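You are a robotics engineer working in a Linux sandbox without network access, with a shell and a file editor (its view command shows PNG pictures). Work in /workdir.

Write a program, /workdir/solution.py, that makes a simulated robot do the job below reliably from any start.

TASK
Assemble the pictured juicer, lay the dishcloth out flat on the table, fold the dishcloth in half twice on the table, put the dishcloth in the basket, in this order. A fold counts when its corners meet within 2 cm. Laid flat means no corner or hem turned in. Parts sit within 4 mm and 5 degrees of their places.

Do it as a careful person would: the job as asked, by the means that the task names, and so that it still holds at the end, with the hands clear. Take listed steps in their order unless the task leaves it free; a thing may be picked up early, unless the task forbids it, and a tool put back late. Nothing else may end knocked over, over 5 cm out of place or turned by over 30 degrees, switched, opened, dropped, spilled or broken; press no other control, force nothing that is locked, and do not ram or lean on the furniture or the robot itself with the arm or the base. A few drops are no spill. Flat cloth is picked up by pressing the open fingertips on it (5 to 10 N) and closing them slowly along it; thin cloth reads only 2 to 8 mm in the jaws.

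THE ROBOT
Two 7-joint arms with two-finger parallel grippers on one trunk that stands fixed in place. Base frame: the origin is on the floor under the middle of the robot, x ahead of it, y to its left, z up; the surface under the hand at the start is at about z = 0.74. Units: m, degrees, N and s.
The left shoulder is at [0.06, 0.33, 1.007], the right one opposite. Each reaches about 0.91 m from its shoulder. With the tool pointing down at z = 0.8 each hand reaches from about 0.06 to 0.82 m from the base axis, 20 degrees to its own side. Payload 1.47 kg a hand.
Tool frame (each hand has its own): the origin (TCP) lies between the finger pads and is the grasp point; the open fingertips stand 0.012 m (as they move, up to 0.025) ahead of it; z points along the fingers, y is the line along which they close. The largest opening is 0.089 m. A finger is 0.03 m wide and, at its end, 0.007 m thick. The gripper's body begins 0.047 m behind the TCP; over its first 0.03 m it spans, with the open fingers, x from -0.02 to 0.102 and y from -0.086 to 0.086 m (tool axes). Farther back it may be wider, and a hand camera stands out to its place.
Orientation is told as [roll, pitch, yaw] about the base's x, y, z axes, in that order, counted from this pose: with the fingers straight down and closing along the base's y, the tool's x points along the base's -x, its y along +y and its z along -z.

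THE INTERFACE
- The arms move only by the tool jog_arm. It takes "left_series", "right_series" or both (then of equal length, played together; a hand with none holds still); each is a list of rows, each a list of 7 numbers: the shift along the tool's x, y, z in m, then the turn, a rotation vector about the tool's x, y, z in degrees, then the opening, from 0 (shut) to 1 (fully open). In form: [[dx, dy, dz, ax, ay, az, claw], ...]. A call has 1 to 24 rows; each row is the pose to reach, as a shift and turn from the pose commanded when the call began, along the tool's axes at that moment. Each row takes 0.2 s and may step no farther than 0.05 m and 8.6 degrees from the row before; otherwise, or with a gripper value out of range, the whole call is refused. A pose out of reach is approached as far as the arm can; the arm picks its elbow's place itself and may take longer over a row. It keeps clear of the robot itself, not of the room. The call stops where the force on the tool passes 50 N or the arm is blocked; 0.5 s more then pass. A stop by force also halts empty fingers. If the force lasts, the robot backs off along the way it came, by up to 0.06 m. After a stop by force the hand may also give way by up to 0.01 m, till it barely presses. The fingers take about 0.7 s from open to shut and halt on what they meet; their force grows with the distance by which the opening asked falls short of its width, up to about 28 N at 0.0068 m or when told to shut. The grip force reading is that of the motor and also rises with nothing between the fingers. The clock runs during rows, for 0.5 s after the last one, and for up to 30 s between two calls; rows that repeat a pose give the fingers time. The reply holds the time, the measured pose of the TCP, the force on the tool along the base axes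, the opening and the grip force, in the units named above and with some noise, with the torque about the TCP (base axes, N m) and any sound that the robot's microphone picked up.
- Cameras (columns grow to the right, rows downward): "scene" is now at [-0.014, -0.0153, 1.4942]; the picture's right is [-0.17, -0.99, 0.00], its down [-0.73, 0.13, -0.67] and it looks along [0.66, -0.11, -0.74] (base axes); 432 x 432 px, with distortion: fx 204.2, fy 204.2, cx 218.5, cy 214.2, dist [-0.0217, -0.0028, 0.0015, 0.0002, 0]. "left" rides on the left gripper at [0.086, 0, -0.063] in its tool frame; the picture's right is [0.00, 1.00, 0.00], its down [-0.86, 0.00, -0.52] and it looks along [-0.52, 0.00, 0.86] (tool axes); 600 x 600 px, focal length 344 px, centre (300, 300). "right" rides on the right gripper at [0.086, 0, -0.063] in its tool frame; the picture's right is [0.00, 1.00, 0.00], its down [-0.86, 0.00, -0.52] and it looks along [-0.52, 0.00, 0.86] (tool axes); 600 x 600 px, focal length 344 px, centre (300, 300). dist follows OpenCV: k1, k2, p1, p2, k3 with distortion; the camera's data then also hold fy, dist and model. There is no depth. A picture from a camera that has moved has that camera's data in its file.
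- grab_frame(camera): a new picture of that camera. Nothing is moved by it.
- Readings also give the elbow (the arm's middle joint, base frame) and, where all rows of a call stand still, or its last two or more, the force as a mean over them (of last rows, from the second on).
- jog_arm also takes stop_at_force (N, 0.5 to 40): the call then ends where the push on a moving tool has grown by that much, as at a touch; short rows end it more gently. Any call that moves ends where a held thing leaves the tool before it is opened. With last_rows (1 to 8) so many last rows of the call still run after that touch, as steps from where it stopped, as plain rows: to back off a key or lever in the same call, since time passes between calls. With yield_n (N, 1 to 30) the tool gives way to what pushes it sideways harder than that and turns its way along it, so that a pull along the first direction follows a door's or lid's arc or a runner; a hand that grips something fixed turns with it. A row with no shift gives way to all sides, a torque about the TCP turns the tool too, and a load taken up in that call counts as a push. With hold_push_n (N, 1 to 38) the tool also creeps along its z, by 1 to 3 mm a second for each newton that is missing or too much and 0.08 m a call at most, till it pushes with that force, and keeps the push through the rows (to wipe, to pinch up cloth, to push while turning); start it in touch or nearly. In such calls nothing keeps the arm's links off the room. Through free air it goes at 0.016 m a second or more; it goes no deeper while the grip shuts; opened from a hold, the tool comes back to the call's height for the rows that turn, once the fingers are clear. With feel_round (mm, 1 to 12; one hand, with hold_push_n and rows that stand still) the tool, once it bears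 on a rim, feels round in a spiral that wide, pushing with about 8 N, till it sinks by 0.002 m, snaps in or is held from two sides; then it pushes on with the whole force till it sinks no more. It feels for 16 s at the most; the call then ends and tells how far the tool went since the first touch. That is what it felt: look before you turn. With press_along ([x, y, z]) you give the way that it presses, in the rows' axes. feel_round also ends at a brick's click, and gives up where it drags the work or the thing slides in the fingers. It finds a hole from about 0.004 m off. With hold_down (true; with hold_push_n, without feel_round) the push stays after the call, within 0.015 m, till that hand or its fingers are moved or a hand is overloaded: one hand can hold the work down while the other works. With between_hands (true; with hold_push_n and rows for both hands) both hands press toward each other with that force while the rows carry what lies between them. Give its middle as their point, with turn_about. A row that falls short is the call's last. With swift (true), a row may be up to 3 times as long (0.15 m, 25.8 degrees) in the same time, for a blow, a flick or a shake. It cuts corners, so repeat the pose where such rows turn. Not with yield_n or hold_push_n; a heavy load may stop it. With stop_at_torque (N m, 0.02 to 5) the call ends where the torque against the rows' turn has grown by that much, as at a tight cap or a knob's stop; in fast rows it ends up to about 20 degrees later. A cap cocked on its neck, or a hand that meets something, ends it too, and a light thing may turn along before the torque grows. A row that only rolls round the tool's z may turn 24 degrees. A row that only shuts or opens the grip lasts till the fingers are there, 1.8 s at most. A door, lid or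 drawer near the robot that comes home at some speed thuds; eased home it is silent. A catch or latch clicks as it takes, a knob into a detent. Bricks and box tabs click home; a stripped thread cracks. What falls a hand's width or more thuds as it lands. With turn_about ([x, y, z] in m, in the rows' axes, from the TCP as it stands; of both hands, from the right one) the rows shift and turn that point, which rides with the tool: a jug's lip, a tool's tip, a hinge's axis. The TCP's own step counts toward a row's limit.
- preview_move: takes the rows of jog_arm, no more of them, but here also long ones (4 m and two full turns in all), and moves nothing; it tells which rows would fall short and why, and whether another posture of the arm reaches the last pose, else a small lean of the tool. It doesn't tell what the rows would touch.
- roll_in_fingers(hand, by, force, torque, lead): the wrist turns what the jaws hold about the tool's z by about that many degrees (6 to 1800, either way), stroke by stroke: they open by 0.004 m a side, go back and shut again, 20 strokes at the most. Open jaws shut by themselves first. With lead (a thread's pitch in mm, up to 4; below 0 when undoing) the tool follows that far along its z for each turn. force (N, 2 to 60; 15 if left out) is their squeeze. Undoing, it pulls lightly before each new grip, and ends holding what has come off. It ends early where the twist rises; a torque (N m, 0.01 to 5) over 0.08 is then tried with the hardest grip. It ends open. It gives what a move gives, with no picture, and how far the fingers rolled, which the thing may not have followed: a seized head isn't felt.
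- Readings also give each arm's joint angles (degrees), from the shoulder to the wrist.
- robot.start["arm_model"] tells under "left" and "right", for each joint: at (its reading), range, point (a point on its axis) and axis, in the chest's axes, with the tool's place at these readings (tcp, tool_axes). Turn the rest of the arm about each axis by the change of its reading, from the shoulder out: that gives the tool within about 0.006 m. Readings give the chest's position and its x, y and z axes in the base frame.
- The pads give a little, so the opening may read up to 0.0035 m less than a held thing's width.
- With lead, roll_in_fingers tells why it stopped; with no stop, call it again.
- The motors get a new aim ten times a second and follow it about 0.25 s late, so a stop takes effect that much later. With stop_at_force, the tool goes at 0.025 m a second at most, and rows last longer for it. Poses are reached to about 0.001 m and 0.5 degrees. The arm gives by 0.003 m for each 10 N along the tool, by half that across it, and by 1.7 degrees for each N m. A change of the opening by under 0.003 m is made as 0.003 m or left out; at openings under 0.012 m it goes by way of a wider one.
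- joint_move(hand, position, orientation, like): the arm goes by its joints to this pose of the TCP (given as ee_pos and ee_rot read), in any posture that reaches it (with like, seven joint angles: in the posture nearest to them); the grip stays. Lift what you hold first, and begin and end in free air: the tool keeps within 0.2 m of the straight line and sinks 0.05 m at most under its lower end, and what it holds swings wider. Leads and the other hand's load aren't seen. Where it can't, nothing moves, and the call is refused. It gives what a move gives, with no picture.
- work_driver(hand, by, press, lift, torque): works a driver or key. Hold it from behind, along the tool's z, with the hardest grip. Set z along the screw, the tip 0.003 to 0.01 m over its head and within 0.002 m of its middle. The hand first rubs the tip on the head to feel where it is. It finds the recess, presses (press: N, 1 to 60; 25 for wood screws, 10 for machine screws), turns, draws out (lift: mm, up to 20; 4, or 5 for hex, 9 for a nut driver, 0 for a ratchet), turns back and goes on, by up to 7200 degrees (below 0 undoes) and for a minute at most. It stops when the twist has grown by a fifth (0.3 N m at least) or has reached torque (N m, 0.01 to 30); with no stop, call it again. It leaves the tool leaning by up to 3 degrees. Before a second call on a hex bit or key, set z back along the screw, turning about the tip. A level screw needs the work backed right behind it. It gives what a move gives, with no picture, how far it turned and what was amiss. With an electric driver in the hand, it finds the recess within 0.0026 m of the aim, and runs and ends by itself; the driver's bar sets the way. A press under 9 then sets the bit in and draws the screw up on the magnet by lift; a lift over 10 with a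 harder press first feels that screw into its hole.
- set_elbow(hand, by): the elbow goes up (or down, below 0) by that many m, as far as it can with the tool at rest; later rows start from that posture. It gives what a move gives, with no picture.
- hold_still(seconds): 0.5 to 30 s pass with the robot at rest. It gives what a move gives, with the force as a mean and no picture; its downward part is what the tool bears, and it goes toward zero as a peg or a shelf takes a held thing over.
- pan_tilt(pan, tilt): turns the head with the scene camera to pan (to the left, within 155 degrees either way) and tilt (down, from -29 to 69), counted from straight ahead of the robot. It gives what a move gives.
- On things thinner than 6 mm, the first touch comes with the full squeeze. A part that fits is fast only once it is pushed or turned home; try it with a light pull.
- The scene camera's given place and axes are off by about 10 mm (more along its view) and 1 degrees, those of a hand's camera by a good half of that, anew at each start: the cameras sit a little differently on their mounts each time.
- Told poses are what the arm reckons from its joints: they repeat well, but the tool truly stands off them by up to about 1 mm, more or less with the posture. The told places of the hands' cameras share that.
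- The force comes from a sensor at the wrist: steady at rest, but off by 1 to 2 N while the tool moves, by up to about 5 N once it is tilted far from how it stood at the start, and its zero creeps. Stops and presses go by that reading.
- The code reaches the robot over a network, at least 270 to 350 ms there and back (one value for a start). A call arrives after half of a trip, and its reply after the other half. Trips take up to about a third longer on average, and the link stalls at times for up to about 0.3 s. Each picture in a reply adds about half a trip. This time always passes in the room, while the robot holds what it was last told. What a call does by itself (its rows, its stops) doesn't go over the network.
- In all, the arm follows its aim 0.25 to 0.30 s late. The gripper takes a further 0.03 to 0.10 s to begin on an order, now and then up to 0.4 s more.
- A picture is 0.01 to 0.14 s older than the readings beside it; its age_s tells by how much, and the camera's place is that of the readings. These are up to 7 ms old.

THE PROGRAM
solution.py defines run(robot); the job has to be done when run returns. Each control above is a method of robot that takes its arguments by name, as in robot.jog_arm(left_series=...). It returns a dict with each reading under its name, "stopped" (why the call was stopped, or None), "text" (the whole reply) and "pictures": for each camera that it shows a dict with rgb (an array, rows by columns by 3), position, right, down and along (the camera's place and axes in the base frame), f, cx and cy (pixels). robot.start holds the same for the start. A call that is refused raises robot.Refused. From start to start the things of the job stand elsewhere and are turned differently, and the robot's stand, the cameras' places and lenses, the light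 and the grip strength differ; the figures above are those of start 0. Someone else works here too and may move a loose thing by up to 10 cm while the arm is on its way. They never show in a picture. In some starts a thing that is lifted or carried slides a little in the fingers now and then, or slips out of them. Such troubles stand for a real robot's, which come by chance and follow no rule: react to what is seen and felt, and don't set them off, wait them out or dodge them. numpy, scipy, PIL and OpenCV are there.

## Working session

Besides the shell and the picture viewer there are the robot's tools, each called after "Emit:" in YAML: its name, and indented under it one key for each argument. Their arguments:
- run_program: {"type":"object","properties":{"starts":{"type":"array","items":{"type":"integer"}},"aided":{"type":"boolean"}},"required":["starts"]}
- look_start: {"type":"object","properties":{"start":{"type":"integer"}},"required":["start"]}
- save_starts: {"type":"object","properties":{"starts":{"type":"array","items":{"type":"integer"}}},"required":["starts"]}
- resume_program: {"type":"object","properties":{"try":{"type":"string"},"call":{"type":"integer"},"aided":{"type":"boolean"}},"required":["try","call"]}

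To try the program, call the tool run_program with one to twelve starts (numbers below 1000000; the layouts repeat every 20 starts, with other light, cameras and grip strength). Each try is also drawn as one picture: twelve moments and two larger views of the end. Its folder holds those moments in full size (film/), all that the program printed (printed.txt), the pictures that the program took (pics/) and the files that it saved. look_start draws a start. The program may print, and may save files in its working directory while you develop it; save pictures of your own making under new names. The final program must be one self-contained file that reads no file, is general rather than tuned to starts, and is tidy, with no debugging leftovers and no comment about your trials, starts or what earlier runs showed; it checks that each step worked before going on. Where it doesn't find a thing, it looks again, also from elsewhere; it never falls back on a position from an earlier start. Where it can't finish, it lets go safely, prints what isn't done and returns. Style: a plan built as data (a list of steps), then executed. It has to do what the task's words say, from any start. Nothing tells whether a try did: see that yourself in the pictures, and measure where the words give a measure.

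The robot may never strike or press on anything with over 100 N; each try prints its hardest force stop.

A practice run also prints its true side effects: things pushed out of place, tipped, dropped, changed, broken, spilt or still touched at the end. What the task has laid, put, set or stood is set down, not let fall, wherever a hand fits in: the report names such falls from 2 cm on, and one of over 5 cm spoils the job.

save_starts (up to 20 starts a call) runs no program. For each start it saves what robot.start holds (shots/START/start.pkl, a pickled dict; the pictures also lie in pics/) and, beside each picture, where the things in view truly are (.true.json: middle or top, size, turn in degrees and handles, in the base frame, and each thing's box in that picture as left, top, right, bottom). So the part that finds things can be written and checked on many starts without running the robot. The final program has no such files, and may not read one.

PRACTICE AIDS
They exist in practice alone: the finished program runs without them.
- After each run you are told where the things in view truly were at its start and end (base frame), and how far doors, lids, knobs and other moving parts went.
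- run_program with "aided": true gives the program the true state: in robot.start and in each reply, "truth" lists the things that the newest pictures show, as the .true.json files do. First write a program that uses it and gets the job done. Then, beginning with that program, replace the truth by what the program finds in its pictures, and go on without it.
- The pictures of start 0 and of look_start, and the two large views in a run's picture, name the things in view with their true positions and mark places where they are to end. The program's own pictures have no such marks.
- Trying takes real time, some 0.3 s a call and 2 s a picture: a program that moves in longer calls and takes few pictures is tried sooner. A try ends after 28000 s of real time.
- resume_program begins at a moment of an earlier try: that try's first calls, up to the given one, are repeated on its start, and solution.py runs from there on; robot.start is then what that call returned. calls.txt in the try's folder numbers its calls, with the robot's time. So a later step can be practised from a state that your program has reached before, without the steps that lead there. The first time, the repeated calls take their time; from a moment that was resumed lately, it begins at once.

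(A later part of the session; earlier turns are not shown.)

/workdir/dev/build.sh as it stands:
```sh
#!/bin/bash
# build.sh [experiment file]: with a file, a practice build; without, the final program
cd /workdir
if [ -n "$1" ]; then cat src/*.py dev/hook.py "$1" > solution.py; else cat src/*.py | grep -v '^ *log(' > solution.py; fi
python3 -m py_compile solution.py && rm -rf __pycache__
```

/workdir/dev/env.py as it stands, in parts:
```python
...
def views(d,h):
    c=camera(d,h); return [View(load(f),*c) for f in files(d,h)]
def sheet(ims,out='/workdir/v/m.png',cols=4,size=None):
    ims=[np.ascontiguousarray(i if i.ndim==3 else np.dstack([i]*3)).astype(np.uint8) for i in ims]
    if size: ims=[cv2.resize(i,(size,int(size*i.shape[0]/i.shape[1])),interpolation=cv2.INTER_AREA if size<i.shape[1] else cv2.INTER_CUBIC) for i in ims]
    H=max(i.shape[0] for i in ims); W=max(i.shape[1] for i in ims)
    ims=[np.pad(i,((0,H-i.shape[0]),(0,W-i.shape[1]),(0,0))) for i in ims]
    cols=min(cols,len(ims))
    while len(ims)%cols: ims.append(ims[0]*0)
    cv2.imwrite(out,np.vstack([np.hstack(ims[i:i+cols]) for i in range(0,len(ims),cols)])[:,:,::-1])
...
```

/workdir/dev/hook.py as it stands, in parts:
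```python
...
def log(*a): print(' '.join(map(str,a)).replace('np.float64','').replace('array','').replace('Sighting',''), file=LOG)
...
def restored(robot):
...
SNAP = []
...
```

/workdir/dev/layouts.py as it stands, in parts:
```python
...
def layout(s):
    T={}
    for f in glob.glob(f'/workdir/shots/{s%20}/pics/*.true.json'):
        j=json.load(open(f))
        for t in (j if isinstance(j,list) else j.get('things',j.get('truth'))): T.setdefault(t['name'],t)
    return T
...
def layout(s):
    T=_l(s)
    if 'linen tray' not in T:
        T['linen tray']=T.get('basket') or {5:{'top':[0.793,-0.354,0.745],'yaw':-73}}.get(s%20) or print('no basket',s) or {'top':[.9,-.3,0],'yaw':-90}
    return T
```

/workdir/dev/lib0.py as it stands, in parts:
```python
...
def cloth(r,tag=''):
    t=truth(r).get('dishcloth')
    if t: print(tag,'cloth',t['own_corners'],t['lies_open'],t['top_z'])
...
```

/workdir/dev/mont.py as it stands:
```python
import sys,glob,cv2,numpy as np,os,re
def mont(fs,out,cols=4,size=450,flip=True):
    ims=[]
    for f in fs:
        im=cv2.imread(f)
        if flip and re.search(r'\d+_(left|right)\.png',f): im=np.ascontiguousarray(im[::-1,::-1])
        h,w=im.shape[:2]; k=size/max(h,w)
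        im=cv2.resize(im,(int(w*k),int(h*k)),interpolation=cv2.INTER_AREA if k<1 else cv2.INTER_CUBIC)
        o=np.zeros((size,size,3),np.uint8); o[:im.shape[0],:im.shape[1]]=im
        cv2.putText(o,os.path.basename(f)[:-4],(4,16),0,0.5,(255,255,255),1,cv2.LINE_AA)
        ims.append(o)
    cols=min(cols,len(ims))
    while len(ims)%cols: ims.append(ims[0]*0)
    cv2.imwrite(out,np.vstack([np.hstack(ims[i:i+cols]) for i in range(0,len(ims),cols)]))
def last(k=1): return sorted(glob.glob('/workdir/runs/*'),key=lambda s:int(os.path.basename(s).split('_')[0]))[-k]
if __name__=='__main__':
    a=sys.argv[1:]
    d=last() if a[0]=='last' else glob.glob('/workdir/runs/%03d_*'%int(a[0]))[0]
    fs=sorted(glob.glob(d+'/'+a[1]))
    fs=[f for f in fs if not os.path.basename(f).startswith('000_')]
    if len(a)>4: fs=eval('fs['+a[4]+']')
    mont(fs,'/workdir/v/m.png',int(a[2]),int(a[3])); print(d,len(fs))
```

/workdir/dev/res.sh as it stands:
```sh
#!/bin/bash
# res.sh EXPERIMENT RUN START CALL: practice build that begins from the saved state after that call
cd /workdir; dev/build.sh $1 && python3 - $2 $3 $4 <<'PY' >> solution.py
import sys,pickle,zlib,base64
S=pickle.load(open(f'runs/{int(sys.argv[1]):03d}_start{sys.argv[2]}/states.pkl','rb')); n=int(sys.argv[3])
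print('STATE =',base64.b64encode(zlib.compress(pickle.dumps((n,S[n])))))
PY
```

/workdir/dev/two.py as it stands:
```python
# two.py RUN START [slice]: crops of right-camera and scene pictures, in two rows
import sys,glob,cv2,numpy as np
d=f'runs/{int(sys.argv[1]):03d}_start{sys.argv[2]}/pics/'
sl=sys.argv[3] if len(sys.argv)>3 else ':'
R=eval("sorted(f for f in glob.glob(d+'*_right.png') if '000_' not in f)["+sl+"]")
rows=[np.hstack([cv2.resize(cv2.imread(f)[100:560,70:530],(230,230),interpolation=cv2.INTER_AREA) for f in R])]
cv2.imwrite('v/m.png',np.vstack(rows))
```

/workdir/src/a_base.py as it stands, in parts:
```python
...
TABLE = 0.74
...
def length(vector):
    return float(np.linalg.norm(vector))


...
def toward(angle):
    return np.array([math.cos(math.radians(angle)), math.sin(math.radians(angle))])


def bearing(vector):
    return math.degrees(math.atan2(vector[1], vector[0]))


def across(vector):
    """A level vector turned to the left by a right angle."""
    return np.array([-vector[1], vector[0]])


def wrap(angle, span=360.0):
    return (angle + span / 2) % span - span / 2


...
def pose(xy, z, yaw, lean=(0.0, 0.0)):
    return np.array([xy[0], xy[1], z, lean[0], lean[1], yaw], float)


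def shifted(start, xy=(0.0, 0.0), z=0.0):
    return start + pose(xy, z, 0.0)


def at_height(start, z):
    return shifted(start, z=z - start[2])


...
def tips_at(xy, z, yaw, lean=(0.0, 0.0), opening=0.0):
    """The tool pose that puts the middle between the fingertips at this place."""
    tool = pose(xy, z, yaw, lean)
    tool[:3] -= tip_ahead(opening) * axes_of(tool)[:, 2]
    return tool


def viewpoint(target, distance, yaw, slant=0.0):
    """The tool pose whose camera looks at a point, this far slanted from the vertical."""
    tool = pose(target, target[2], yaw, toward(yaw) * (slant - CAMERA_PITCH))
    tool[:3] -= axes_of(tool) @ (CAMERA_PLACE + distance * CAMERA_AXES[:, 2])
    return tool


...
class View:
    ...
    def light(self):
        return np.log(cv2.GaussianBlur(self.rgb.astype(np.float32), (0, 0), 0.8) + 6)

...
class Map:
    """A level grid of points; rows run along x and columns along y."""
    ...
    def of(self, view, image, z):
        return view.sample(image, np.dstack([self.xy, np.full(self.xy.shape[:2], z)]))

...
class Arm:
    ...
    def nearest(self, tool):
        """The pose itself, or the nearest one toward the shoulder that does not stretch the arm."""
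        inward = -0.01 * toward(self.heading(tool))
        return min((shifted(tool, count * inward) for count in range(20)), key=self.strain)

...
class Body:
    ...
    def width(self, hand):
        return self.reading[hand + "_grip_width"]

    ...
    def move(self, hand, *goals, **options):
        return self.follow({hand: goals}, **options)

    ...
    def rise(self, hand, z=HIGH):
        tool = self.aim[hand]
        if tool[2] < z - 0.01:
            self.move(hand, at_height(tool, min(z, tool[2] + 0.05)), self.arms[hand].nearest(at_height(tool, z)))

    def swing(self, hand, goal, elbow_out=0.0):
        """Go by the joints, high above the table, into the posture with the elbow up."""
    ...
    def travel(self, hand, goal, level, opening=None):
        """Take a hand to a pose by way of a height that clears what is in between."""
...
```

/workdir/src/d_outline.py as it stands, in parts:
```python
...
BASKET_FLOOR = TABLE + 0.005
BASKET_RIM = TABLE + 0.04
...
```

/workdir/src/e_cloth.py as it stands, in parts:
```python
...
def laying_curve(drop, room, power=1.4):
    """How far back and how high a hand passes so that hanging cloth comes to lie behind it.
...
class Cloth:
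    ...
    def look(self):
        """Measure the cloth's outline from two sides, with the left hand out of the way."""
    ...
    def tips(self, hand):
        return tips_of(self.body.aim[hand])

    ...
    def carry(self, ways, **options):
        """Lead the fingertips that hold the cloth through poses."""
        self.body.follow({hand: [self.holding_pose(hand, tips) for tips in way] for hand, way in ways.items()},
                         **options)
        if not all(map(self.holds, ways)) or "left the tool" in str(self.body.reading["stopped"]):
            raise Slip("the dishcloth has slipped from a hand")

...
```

View /workdir/v/m.png

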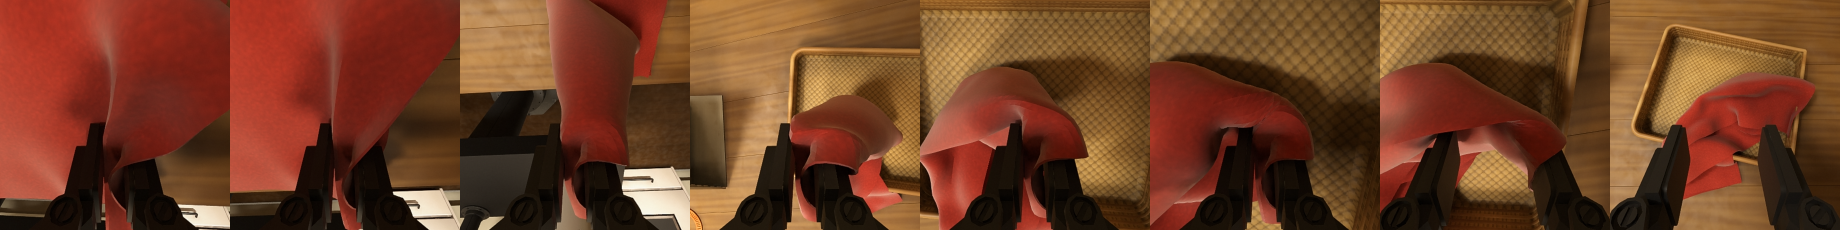

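```bash
cd /workdir && ls runs/032_start21/film | head -20; python3 - <<'EOF'
import cv2,glob,numpy as np
F=sorted(glob.glob('runs/032_start21/film/*'))
a=cv2.imread(F[0]); print(a.shape)
b=cv2.imread(sorted(glob.glob('runs/032_start21/pics/*_right.png'))[0])
cv2.imwrite('v/m.png',np.hstack([cv2.resize(a,(int(a.shape[1]*480/a.shape[0]),480)),cv2.resize(b,(480,480))]))
EOF
cat dev/env.py dev/layouts.py; python3 dev/layouts.py
```

```text
00_254s.png
01_254s.png
02_268s.png
03_268s.png
04_268s.png
05_286s.png
06_286s.png
07_302s.png
08_302s.png
09_302s.png
10_302s.png
11_302s.png
(400, 640, 3)
import glob, json, os, pickle, sys, time
for _f in sorted(glob.glob('/workdir/src/*.py')): exec(compile(open(_f).read(),_f,'exec'))
def log(*a): pass
class SPY:
    foot=staticmethod(lambda p:None)
np.set_printoptions(precision=4,suppress=True,linewidth=170)
def load(f):
    p={k:(np.array(v) if isinstance(v,list) else v) for k,v in json.load(open(f[:-4]+'.json')).items()}
    p['rgb']=np.ascontiguousarray(cv2.imread(f)[:,:,::-1]); return p
def files(d,h): return [f for f in sorted(glob.glob(d+f'/pics/*_{h}.png'),key=lambda s:int(os.path.basename(s).split('_')[0])) if not os.path.basename(f).startswith('000_')]
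def camera(d,h,n=5):
    if os.path.exists(d+'/cameras.pkl'):
        c=pickle.load(open(d+'/cameras.pkl','rb'))
        if h in c: return c[h]
    c=f'/workdir/dev/cache/{os.path.basename(d)}_{h}.pkl'
    if not os.path.exists(c):
        pics=[load(f) for f in files(d,h)[:n]]; pickle.dump((fit_mount(pics),colour_cast(pics)),open(c,'wb'))
    return pickle.load(open(c,'rb'))
def views(d,h):
    c=camera(d,h); return [View(load(f),*c) for f in files(d,h)]
def sheet(ims,out='/workdir/v/m.png',cols=4,size=None):
    ims=[np.ascontiguousarray(i if i.ndim==3 else np.dstack([i]*3)).astype(np.uint8) for i in ims]
    if size: ims=[cv2.resize(i,(size,int(size*i.shape[0]/i.shape[1])),interpolation=cv2.INTER_AREA if size<i.shape[1] else cv2.INTER_CUBIC) for i in ims]
    H=max(i.shape[0] for i in ims); W=max(i.shape[1] for i in ims)
    ims=[np.pad(i,((0,H-i.shape[0]),(0,W-i.shape[1]),(0,0))) for i in ims]
    cols=min(cols,len(ims))
    while len(ims)%cols: ims.append(ims[0]*0)
    cv2.imwrite(out,np.vstack([np.hstack(ims[i:i+cols]) for i in range(0,len(ims),cols)])[:,:,::-1])
NAMES={'stand':'juicer stand','cup':'juice cup','strainer':'pip strainer','sieve':'pulp sieve','lime':'lime cone','lemon':'lemon cone','dome':'dust dome','grip':'dome grip'}
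def true_foot(t):
    c=np.array([*t['centre'][:2],t['foot_top_z'][0]])
    if t['name']=='juice cup': c[:2]-=0.018*toward(t['yaw'])
    return c

def truth0(d):
    T={}
    for n,tr,*_ in pickle.load(open(d+'/truth.pkl','rb')):
        for t in tr: T.setdefault(t['name'],t)
    return T
KEY={p:NAMES[p.name.split()[0]] for p in PARTS}
if os.path.exists('/workdir/v/m.png'): os.remove('/workdir/v/m.png')
def draw_outline(O,view,half=0.25,step=0.0012,truth=None,centre=None):
    g=Map(O.centre if centre is None else centre,half,step); im=np.clip(g.of(view,view.rgb,0.742)[::-1,::-1]*1.25,0,255).astype(np.uint8).copy()
    P=lambda p:tuple(int(round(v)) for v in (g.xy.shape[0]-1-(np.array(p[:2])-g.origin)/g.step)[::-1])
    for p,r in zip(O.points,O.raised): cv2.circle(im,P(p),0,(255,255,0) if r<0.004 else (0,0,255),-1)
    for c in O.corners:
        cv2.line(im,P(c.place),P(c.place+.03*c.onward),(0,255,0),1); cv2.line(im,P(c.place),P(c.place+.03*c.backward),(255,255,255),1); cv2.putText(im,'%.2f'%c.quality,P(c.place),0,.5,(0,0,0),2)
    for i,c in enumerate(truth or []): cv2.circle(im,P(c),3,(0,255,255),1)
    return im
import json,glob,numpy as np,pickle
def layout(s):
    T={}
    for f in glob.glob(f'/workdir/shots/{s%20}/pics/*.true.json'):
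        j=json.load(open(f))
        for t in (j if isinstance(j,list) else j.get('things',j.get('truth'))): T.setdefault(t['name'],t)
    return T
_l=layout
def layout(s):
    T=_l(s)
    if 'linen tray' not in T:
        T['linen tray']=T.get('basket') or {5:{'top':[0.793,-0.354,0.745],'yaw':-73}}.get(s%20) or print('no basket',s) or {'top':[.9,-.3,0],'yaw':-90}
    return T
```

View /workdir/v/m.png

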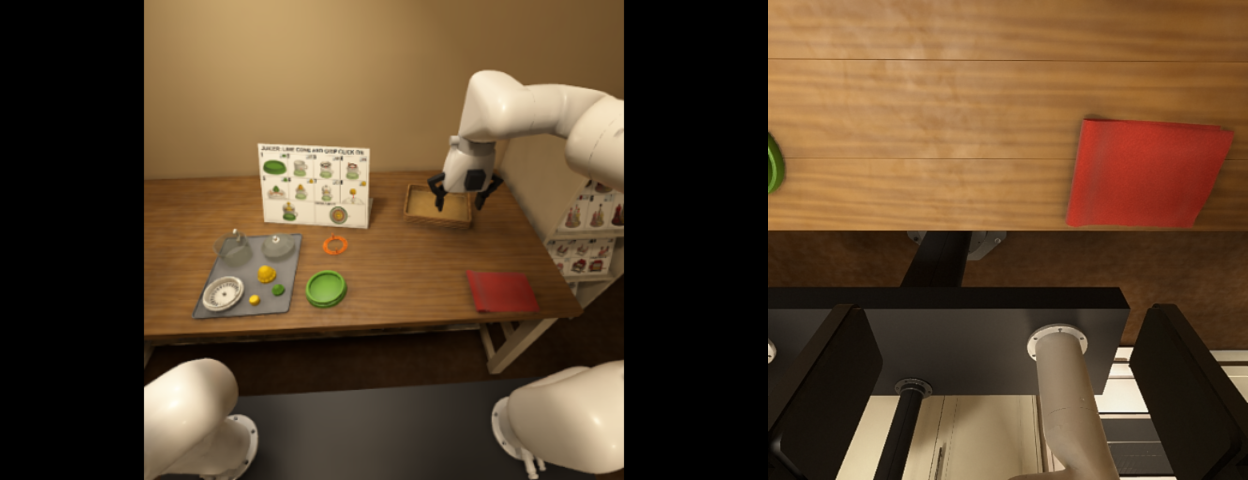

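```bash
cd /workdir && python3 - <<'EOF'
exec(open('dev/env.py').read()); exec(open('dev/layouts.py').read())
for s in range(20):
    T=layout(s); print(s, 'xe %.3f'%(T['table']['top'][0]-0.39), 'yend %.3f'%(T['table']['top'][1]-0.96), 'basket', np.round(T['linen tray']['top'][:2],2), T['linen tray']['yaw'], 'stand', np.round(T['juicer stand']['centre'][:2],2))
ims=[]
for d in ('runs/019_start21','runs/019_start22','runs/019_start20','runs/019_start31'):
    V=views(d,'right'); g=Map((0.2,-0.3),(0.2,0.35),0.002)
    im=np.clip(g.of(V[0],V[0].rgb,0.74)[::-1,::-1]*1.6,0,255).astype(np.uint8).copy()
    for x in (0.1,0.15,0.2): cv2.line(im,(0,int((0.4-x)/.002)),(20,int((0.4-x)/.002)),(0,255,0),1)
    ims.append(im)
    for v in V[:5]:
        L=g.of(v,v.light[...,0].copy(),0.74); prof=L[:,20:330].mean(1)
    print(d)
sheet(ims,cols=4)
EOF
```

```text
0 xe 0.195 yend -0.795 basket [ 0.77 -0.4 ] -116.0 stand [ 0.38 -0.04]
no basket 1
1 xe 0.345 yend -0.645 basket [ 0.9 -0.3] -90 stand [0.46 0.15]
2 xe 0.295 yend -0.695 basket [ 0.74 -0.3 ] -81.0 stand [0.43 0.05]
3 xe 0.295 yend -0.745 basket [ 0.8  -0.35] -98.0 stand [0.43 0.  ]
4 xe 0.245 yend -0.645 basket [ 0.76 -0.3 ] -77.0 stand [0.41 0.13]
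5 xe 0.195 yend -0.745 basket [ 0.79 -0.35] -73.0 stand [0.33 0.01]
6 xe 0.295 yend -0.795 basket [ 0.85 -0.39] -72.0 stand [ 0.44 -0.04]
7 xe 0.195 yend -0.795 basket [ 0.7  -0.41] -78.0 stand [ 0.31 -0.03]
8 xe 0.195 yend -0.695 basket [ 0.66 -0.34] -109.0 stand [0.39 0.05]
9 xe 0.195 yend -0.595 basket [ 0.7  -0.23] -62.0 stand [0.3  0.15]
10 xe 0.195 yend -0.645 basket [ 0.77 -0.28] -102.0 stand [0.32 0.14]
11 xe 0.195 yend -0.795 basket [ 0.71 -0.41] -86.0 stand [ 0.31 -0.04]
12 xe 0.245 yend -0.795 basket [ 0.82 -0.4 ] -94.0 stand [ 0.34 -0.  ]
13 xe 0.245 yend -0.595 basket [ 0.78 -0.22] -116.0 stand [0.34 0.19]
14 xe 0.295 yend -0.795 basket [ 0.87 -0.41] -61.0 stand [ 0.41 -0.02]
15 xe 0.295 yend -0.645 basket [ 0.88 -0.25] -74.0 stand [0.44 0.12]
16 xe 0.345 yend -0.645 basket [ 0.84 -0.24] -81.0 stand [0.49 0.15]
17 xe 0.245 yend -0.645 basket [ 0.81 -0.25] -94.0 stand [0.38 0.12]
18 xe 0.195 yend -0.745 basket [ 0.79 -0.35] -82.0 stand [0.34 0.03]
19 xe 0.245 yend -0.695 basket [ 0.68 -0.26] -93.0 stand [0.41 0.08]
runs/019_start21
runs/019_start22
runs/019_start20
runs/019_start31
```

View /workdir/v/m.png

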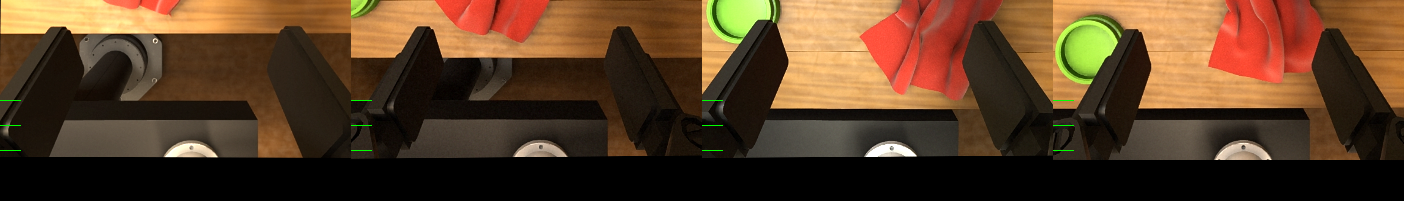

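```bash
cd /workdir && cat > dev/x6.py <<'EOF'
def slide(b, C, start, end, twist, force, OP=0.08):
    h = 'right'; yaw = 180 - twist / 2 + wrap(bearing(across(C.outline.lengthwise)) - (180 - twist / 2), 180)
    tool = tips_at(start, TABLE + 0.004, yaw, (0, 0), OP)
    b.travel(h, shifted(tool, z=0.05), 0.97, OP); b.move(h, shifted(tool, z=0.008), step=0.02)
    a = b.aim[h].copy()
    b.move(h, a, wait=8, hold_push_n=force)
    a = b.aim[h].copy(); mid = a + pose((0.035, 0), 0, 0); last = a + pose(end - start, 0, twist)
    b.move(h, mid, mid + pose((0, (end - start)[1] / 2), 0, twist), last, step=0.008, wait=1, hold_push_n=force)
    b.move(h, shifted(b.aim[h], z=0.05))
def experiment(robot):
    b, J, C = restored(robot); SNAP.extend(['right'])
    o = C.outline; h = 'right'; arm = b.arms[h]
    nl, nr, fr, fl = (c.place for c in o.quad)
    out = (nr + fr - nl - fl) / 2; log('edge', C.edge)
    OVER = 0.035
    slide(b, C, o.centre, np.array([C.edge - OVER + length(out) / 2, -0.51]), wrap(180 - bearing(out)), 4)
    C.outline.centre = np.array([C.edge + 0.07, -0.51]); C.look()
    b.swing(h, arm.nearest(viewpoint(np.r_[C.edge, -0.51, TABLE], 0.22, 90, 50))); SPY.snap()
EOF
dev/res.sh dev/x6.py 28 21 115
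```

```text
(no output)
```

Emit:
resume_program:
  try: "runs/028_start21"
  call: 115
  aided: true

```text
start 21: the program ran to its end; ended at 285 s after 14 calls; force stops 0; side effects: none; picture: runs/033_start21/film.png
truly, at the start (base frame, m): juicer stand middle [0.459, 0.149, 0.754], turned 21.0 degrees; juice cup middle [0.63, 0.479, 0.781], turned 11.0 degrees; pip strainer middle [0.454, 0.47, 0.757], turned -89.0 degrees; pulp sieve middle [0.651, 0.135, 0.753], turned 15.0 degrees; lemon cone middle [0.52, 0.352, 0.771], turned -89.0 degrees; dust dome middle [0.638, 0.334, 0.778], turned -89.0 degrees; lime cone middle [0.461, 0.302, 0.761], turned -89.0 degrees; dome grip middle [0.425, 0.365, 0.755], turned -89.0 degrees; dishcloth middle [0.515, -0.263, 0.755], its own corners [[0.676, -0.249, 0.741], [0.618, -0.372, 0.741], [0.367, -0.291, 0.741], [0.464, -0.093, 0.741]], 44% lying open; table top [0.735, 0.315, 0.74], turned 90.0 degrees; linen tray top [0.839, -0.284, 0.745], turned -103.0 degrees; draining tray middle [0.544, 0.404, 0.746], turned -89.0 degrees
truly, at the end (base frame, m): juicer stand middle [0.459, 0.149, 0.754], turned 21.0 degrees; juice cup middle [0.63, 0.479, 0.781], turned 11.0 degrees; pip strainer middle [0.454, 0.47, 0.757], turned -89.0 degrees; pulp sieve middle [0.651, 0.135, 0.753], turned 15.0 degrees; lemon cone middle [0.52, 0.352, 0.771], turned -89.0 degrees; dust dome middle [0.638, 0.334, 0.778], turned -89.0 degrees; lime cone middle [0.461, 0.302, 0.761], turned -89.0 degrees; dome grip middle [0.425, 0.365, 0.755], turned -89.0 degrees; dishcloth middle [0.406, -0.508, 0.743], its own corners [[0.308, -0.437, 0.73], [0.325, -0.439, 0.739], [0.32, -0.442, 0.736], [0.304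, -0.44, 0.737]], 27% lying open; table top [0.735, 0.315, 0.74], turned 90.0 degrees; linen tray top [0.839, -0.284, 0.745], turned -103.0 degrees
```

```bash
cd /workdir && python3 dev/mont.py 33 'pics/*_right.png' 3 400;  cat runs/033_start21/log.txt | cut -c1-260
```

```text
/workdir/runs/033_start21 4
edge 0.33399999999999996
  #116 258.1 jog_a 11  r [0.4191, -0.4192, 0.809] [-0.1, -0.1, 178.1] F[-0.3, 0.3, -0.2] w0.0801   
  #117 259.5 jog_a 3  r [0.4207, -0.4186, 0.7675] [0.0, 0.0, 178.1] F[0.2, 0.1, 0.1] w0.0801   
  #118 262.2 jog_a 9 {'hold_push_n': 4} r [0.4208, -0.4189, 0.7585] [-0.1, 0.1, 178.0] F[-0.44, -0.02, 1.97] w0.0803   
  #119 267.8 jog_a 24 {'hold_push_n': 4} r [0.4116, -0.5009, 0.7585] [-0.2, -0.1, 91.1] F[1.2, 1.2, 4.4] w0.0809   
  #120 269.2 jog_a 3 {'hold_push_n': 4} r [0.3996, -0.5102, 0.7586] [-0.1, -0.1, 91.1] F[1.4, 0.4, 3.7] w0.0803   
  #121 270.4 jog_a 2  r [0.3985, -0.5102, 0.8069] [0.1, -0.1, 91.0] F[-0.1, -0.2, -0.1] w0.0801   
  #122 273.1 jog_a 9  r [0.3982, -0.5102, 1.0993] [0.0, -0.1, 91.1] F[-0.3, -0.1, 0.3] w0.0801   
  #123 276.4 joint 0  r [0.3579, -0.5906, 1.0998] [0.0, 16.2, 179.9] F[0.6, -0.1, -0.3] w0.0801   
  #124 278.4 jog_a 3  r [0.358, -0.5905, 1.1] [0.0, 16.2, 179.9] F[0.64, 0.01, 0.08] w0.0889   
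  #125 pic right
  #126 280.7 joint 0  r [0.4554, -0.4297, 1.0711] [0.0, 0.3, -180.0] F[0.2, -0.3, 0.2] w0.0889   
  #127 pic right
look ('OUT area 0.0292 whole 1 size 0.199 0.151', [(0.303, -0.575, 0.29), (0.502, -0.586, 0.79), (0.5, -0.438, 0.66), (0.304, -0.438, 0.67)], ('CLOTH', [[0.308, -0.437, 0.73], [0.325, -0.439, 0.739], [0.32, -0.442, 0.736], [0.304, -0.44, 0.737]], 0.27, 0.758))
  #128 284.3 joint 0  r [0.3345, -0.5762, 0.8498] [-0.1, -18.8, 89.9] F[0.1, -0.2, 0.2] w0.0889   
  #129 pic right
wall 51 sim 284.3
```

View /workdir/v/m.png

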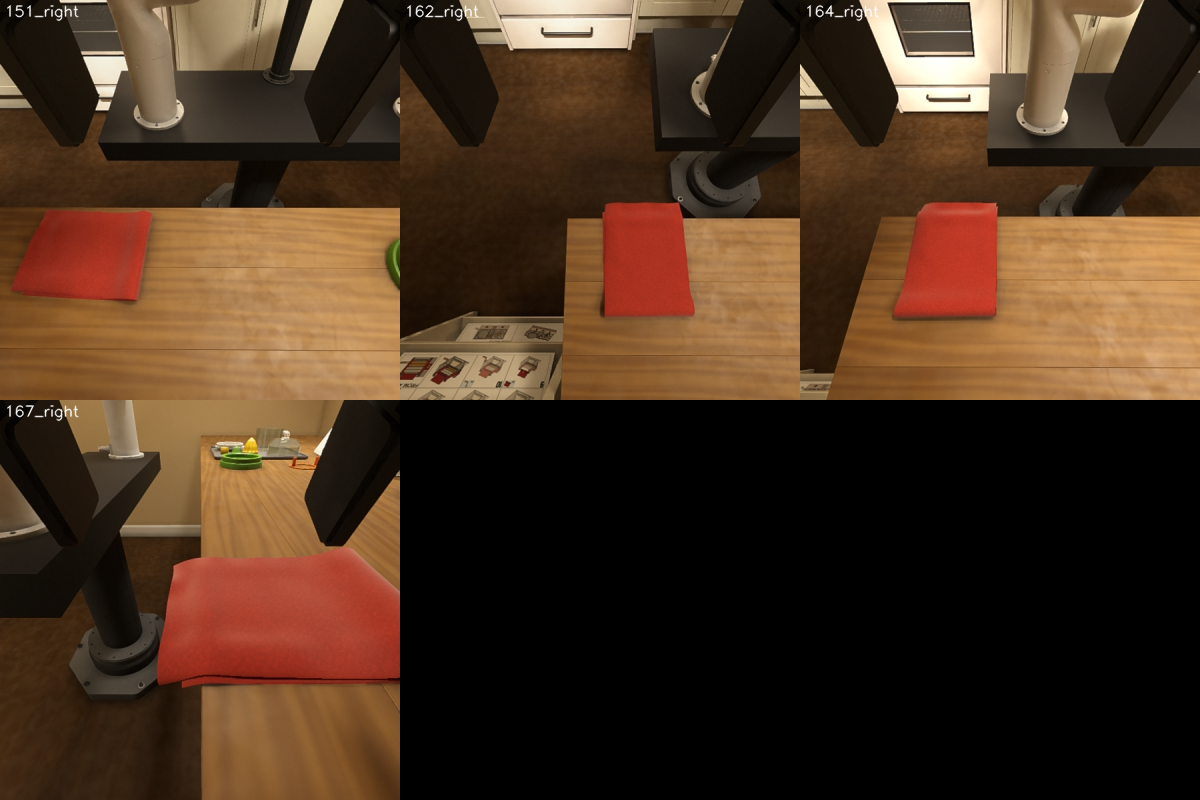

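```bash
cd /workdir && python3 - <<'EOF'
s=open('dev/x6.py').read()
s=s[:s.index('def experiment')]+'''
def jaws(low, y, opening, lean=45):
    """Pose with the lower pad's end at (x, z)."""
    x, z = low + opening / 2 * toward(lean)
    return np.r_[tips_at((x, y), z, 90, (lean, 0), opening), opening]
def experiment(robot):
    b, J, C = restored(robot); SNAP.extend(['right'])
    o = C.outline; h = 'right'; arm = b.arms[h]
    nl, nr, fr, fl = (c.place for c in o.quad)
    out = (nr + fr - nl - fl) / 2; log('edge', C.edge)
    OVER = 0.045; Y = -0.51
    slide(b, C, o.centre, np.array([C.edge - OVER + length(out) / 2, Y]), wrap(180 - bearing(out)), 4)
    E = np.array([C.edge, TABLE])
    b.move(h, jaws(E + (-0.07, 0.03), Y, 0.085)); SPY.snap()
    b.move(h, jaws(E + (-0.07, -0.048), Y, 0.085), jaws(E + (-0.009, -0.048), Y, 0.085), step=0.02); SPY.snap()
    b.move(h, jaws(E + (-0.007, 0.0), Y, 0.085), step=0.008); SPY.snap()
    b.move(h, *(jaws(E + (-0.007, 0.0), Y, op) for op in np.linspace(0.085, 0, 10)), wait=3); SPY.snap()
    log('pinched', b.width(h), SPY.cloth())
    flap = 0.03; way, drop = toward(C.basket.yaw), 0.2 - flap
    end = C.basket.centre + way * (0.1 - flap)
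    start, yaw = C.tips(h), bearing(way) + 270
    lifting = [pose(start[:2] + (back, 0), start[2] + up, 90, (45 * (1 - up / drop), 0)) for back, up in laying_curve(drop, drop - 0.03)[::-1]]
    laying = [pose(end - back * way, BASKET_FLOOR + 0.012 + up, yaw, -15 * way * (1 - up / drop)) for back, up in laying_curve(drop + 0.01, drop - 0.01)]
    high = BASKET_RIM + drop + 0.04
    C.carry({h: [*lifting, at_height(lifting[-1], high)]}, step=0.02, wait=2); SPY.snap(); log('up', b.width(h), SPY.cloth())
    C.carry({h: [at_height(laying[0], high)]}, step=0.02, wait=3); SPY.snap(); log('over', b.width(h), SPY.cloth())
    C.carry({h: laying}, step=0.02); SPY.snap(); log('down', b.width(h), SPY.cloth())
    a = b.aim[h].copy(); b.move(h, np.r_[a, 0.024], wait=3); b.move(h, shifted(a, 0.02 * way, 0.06), step=0.01); SPY.snap()
    b.rise(h); b.swing(h, arm.nearest(viewpoint(np.r_[C.basket.centre, TABLE], 0.35, 180, -15))); SPY.snap(); log('end', SPY.cloth(), C.basket)
'''
open('dev/x6.py','w').write(s)
EOF
dev/res.sh dev/x6.py 28 21 115
```

```text
(no output)
```

Emit:
resume_program:
  try: "runs/028_start21"
  call: 115
  aided: true

```text
start 21: the program ran to its end; ended at 317 s after 30 calls; force stops 0; side effects: none; picture: runs/034_start21/film.png
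truly, at the start (base frame, m): juicer stand middle [0.459, 0.149, 0.754], turned 21.0 degrees; juice cup middle [0.63, 0.479, 0.781], turned 11.0 degrees; pip strainer middle [0.454, 0.47, 0.757], turned -89.0 degrees; pulp sieve middle [0.651, 0.135, 0.753], turned 15.0 degrees; lemon cone middle [0.52, 0.352, 0.771], turned -89.0 degrees; dust dome middle [0.638, 0.334, 0.778], turned -89.0 degrees; lime cone middle [0.461, 0.302, 0.761], turned -89.0 degrees; dome grip middle [0.425, 0.365, 0.755], turned -89.0 degrees; dishcloth middle [0.515, -0.263, 0.755], its own corners [[0.676, -0.249, 0.741], [0.618, -0.372, 0.741], [0.367, -0.291, 0.741], [0.464, -0.093, 0.741]], 44% lying open; table top [0.735, 0.315, 0.74], turned 90.0 degrees; linen tray top [0.839, -0.284, 0.745], turned -103.0 degrees; draining tray middle [0.544, 0.404, 0.746], turned -89.0 degrees
truly, at the end (base frame, m): juicer stand middle [0.459, 0.149, 0.754], turned 21.0 degrees; juice cup middle [0.63, 0.479, 0.781], turned 11.0 degrees; pip strainer middle [0.454, 0.47, 0.757], turned -89.0 degrees; pulp sieve middle [0.651, 0.135, 0.753], turned 15.0 degrees; lemon cone middle [0.52, 0.352, 0.771], turned -89.0 degrees; dust dome middle [0.638, 0.334, 0.778], turned -89.0 degrees; lime cone middle [0.461, 0.302, 0.761], turned -89.0 degrees; dome grip middle [0.425, 0.365, 0.755], turned -89.0 degrees; dishcloth middle [0.842, -0.31, 0.749], its own corners [[0.737, -0.37, 0.747], [0.749, -0.37, 0.747], [0.752, -0.375, 0.746], [0.736, -0.368, 0.751]], 27% lying open; table top [0.735, 0.315, 0.74], turned 90.0 degrees; linen tray top [0.839, -0.284, 0.745], turned -103.0 degrees; basket middle [0.839, -0.284, 0.76], turned -103.0 degrees
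```

```bash
cd /workdir && python3 dev/two.py 34 21; grep -v '^  #' runs/034_start21/log.txt | cut -c1-200; grep -E 'STOP|OOR' runs/034_start21/log.txt | cut -c1-250
```

```text
edge 0.33399999999999996
pinched 0.006 ('CLOTH', [[0.291, -0.443, 0.746], [0.31, -0.444, 0.742], [0.306, -0.446, 0.742], [0.292, -0.442, 0.761]], 0.26, 0.772)
up 0.0039 ('CLOTH', [[0.452, -0.441, 1.021], [0.459, -0.443, 1.005], [0.456, -0.446, 1.003], [0.476, -0.442, 1.03]], 0.07, 1.03)
over 0.0039 ('CLOTH', [[0.776, -0.203, 0.987], [0.788, -0.195, 0.974], [0.79, -0.196, 0.973], [0.775, -0.182, 0.991]], 0.08, 1.054)
down 0.0039 ('CLOTH', [[0.749, -0.369, 0.772], [0.761, -0.366, 0.765], [0.762, -0.368, 0.766], [0.747, -0.348, 0.789]], 0.23, 0.809)
end ('CLOTH', [[0.737, -0.37, 0.747], [0.749, -0.37, 0.747], [0.752, -0.375, 0.746], [0.736, -0.368, 0.751]], 0.27, 0.767) Basket(centre=([ 0.836, -0.286]), yaw=-102)
wall 221 sim 316.6
```

View /workdir/v/m.png

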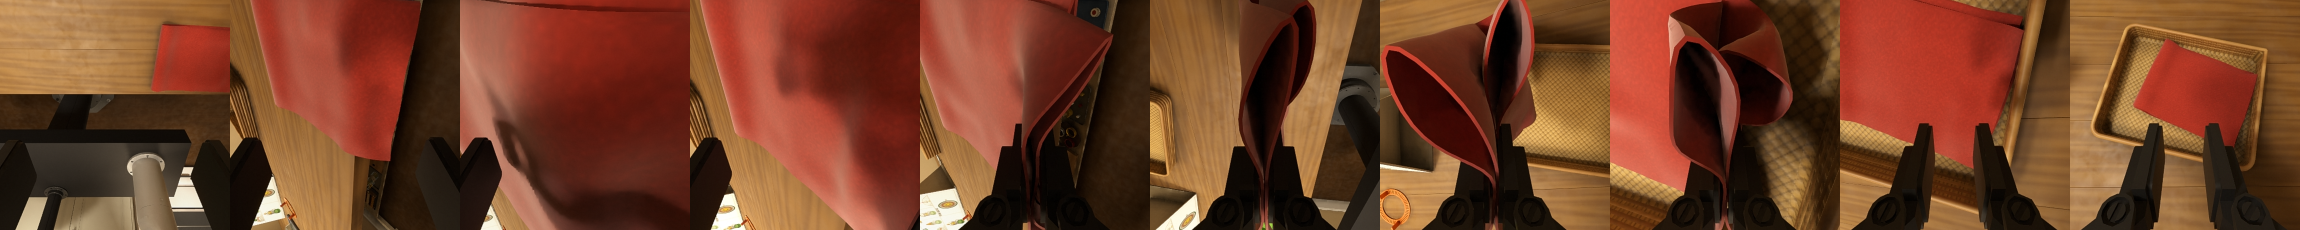

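```bash
cd /workdir
grep -v '^  #' runs/028_start21/log.txt | head -8 | cut -c1-250; grep -v '^  #' runs/024_start21/log.txt | cut -c1-330; cat dev/cs.py dev/looks.py dev/x3.py
```

```text
pinched right 0.0065 ('CLOTH', [[0.36, -0.118, 0.767], [0.347, -0.49, 0.75], [0.348, -0.495, 0.741], [0.372, -0.113, 0.747]], 0.49, 0.767)
over ('CLOTH', [[0.346, -0.449, 0.773], [0.346, -0.49, 0.745], [0.348, -0.495, 0.741], [0.357, -0.438, 0.755]], 0.25, 0.773)
opened ('CLOTH', [[0.343, -0.509, 0.741], [0.346, -0.49, 0.742], [0.347, -0.495, 0.741], [0.345, -0.511, 0.748]], 0.26, 0.758)
released ('CLOTH', [[0.342, -0.509, 0.741], [0.345, -0.49, 0.742], [0.347, -0.495, 0.741], [0.345, -0.512, 0.747]], 0.27, 0.758)
look ('OUT area 0.0298 whole 1 size 0.202 0.152', [(0.342, -0.515, 0.7), (0.483, -0.522, 0.52), (0.5, -0.321, 0.76), (0.347, -0.316, 0.57)], ('CLOTH', [[0.342, -0.509, 0.741], [0.345, -0.49, 0.742], [0.347, -0.495, 0.741], [0.345, -0.512, 0.747]], 0.
pinched right 0.0127 ('CLOTH', [[0.343, -0.527, 0.741], [0.345, -0.508, 0.742], [0.347, -0.513, 0.741], [0.341, -0.52, 0.751]], 0.25, 0.768)
over ('CLOTH', [[0.805, -0.456, 0.741], [0.81, -0.461, 0.741], [0.8, -0.422, 0.77], [0.787, -0.437, 0.783]], 0.12, 0.985)
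over ('CLOTH', [[0.79, -0.417, 0.741], [0.78, -0.401, 0.781], [0.787, -0.381, 0.764], [0.772, -0.371, 0.755]], 0.23, 0.798)
over ('CLOTH', [[0.399, -0.109, 0.749], [0.388, -0.494, 0.747], [0.349, -0.496, 0.743], [0.365, -0.101, 0.741]], 0.51, 0.765)
opened ('CLOTH', [[0.398, -0.107, 0.748], [0.388, -0.494, 0.747], [0.349, -0.496, 0.742], [0.361, -0.103, 0.741]], 0.51, 0.762)
opened ('CLOTH', [[0.391, -0.108, 0.751], [0.381, -0.491, 0.746], [0.347, -0.495, 0.741], [0.361, -0.103, 0.741]], 0.51, 0.761) [ 0.   0.2 -0.4]
opened ('CLOTH', [[0.379, -0.108, 0.761], [0.369, -0.489, 0.762], [0.348, -0.495, 0.741], [0.361, -0.103, 0.741]], 0.51, 0.762) [0.2 0.  0.1]
opened ('CLOTH', [[0.366, -0.108, 0.76], [0.347, -0.49, 0.75], [0.348, -0.495, 0.741], [0.361, -0.103, 0.741]], 0.51, 0.76) [ 0.3 -0.1 -0.2]
released ('CLOTH', [[0.366, -0.108, 0.76], [0.347, -0.49, 0.75], [0.348, -0.495, 0.741], [0.361, -0.103, 0.741]], 0.51, 0.76)
look ('OUT area 0.0578 whole 1 size 0.397 0.151', [(0.344, -0.494, 0.72), (0.491, -0.502, 0.79), (0.5, -0.106, 0.84), (0.359, -0.106, 0.69)], ('CLOTH', [[0.366, -0.108, 0.76], [0.347, -0.49, 0.75], [0.348, -0.495, 0.741], [0.361, -0.103, 0.741]], 0.51, 0.76))
wall 81 sim 219.7
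"""cs.py RUN [pattern]: key lines of all starts"""
import sys,re,glob
pat=sys.argv[2] if len(sys.argv)>2 else r'^(pinched|stretched|over|laid|released|below)|OOR|REFUSED|Trouble|Slip|Error|left the tool'
for d in sorted(glob.glob(f'/workdir/runs/{int(sys.argv[1]):03d}_start*')):
    print('==',d.split('start')[1]); n=0
    for l in open(d+'/log.txt'):
        m=re.match(r'  #(\d+)',l)
        if m: n=m[1]
        if not re.search(pat,l): continue
        l=l.rstrip()
        if m: l=re.sub(r'\[[^\]]*\] F\[[^\]]*\] ','',l)
        if l.startswith(('pinched','below')) and len(sys.argv)<4: l=l.split("('CLOTH")[0]
        l=re.sub(r'(\d\.\d{4})\d+',r'\1',l)
        l=l.replace(', ',' ').replace("'",'').replace('[0.','[.').replace(' 0.',' .').replace('-0.','-.').replace('jog_a','j').replace(' .741]',']').replace('CLOTH ','')
        print('' if m else f'@{n}',re.sub(' +',' ',l)[:230])
"""looks.py RUN [starts]: top-down crop of every look() of the right camera"""
exec(open('/workdir/dev/env.py').read())
import re
run=int(sys.argv[1]); ims=[]; sel=[a for a in sys.argv[2:] if a.isdigit()]; last=[int(a) for a in sys.argv[2:] if a[0]=='-']
for d in sorted(glob.glob(f'/workdir/runs/{run:03d}_start*')):
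    if sel and d.split('start')[1] not in sel: continue
    F=files(d,'right'); cam=camera(d,'right'); k=0; idx=[]
    for l in open(d+'/log.txt'):
        if 'pic right' in l: k+=1; n=re.match(r'  #(\d+)',l)[1]
        if l.startswith('look'): idx.append((k-1,n))
    off=len(F)-k
    for i,n in (idx[last[0]:] if last else idx):
        V=[View(load(F[j+off]),*cam) for j in (i-1,i)]
        try: O=Outline(V,(0.45,-0.3))
        except Trouble: continue
        half=max(0.13,O.size[0]*0.6); im=draw_outline(O,V[0],half=half,step=half/200)
        cv2.putText(im,'%s @%s %.3f %.3fx%.3f'%(d.split('start')[1],n,O.area,*O.size),(5,16),0,.6,(255,255,255),2); ims.append(im)
sheet(ims,cols=5 if len(ims)>8 else 4,size=300 if len(ims)>8 else 340)
def experiment(robot):
    b = Body(robot); C = Cloth(b, real_juicer(robot, b))
    C.search(); C.look()
    for _ in range(2):
        try: C.shake_out()
        except Slip: log('SLIP'); C.put_down()
        if C.look().area > 0.113: break
```

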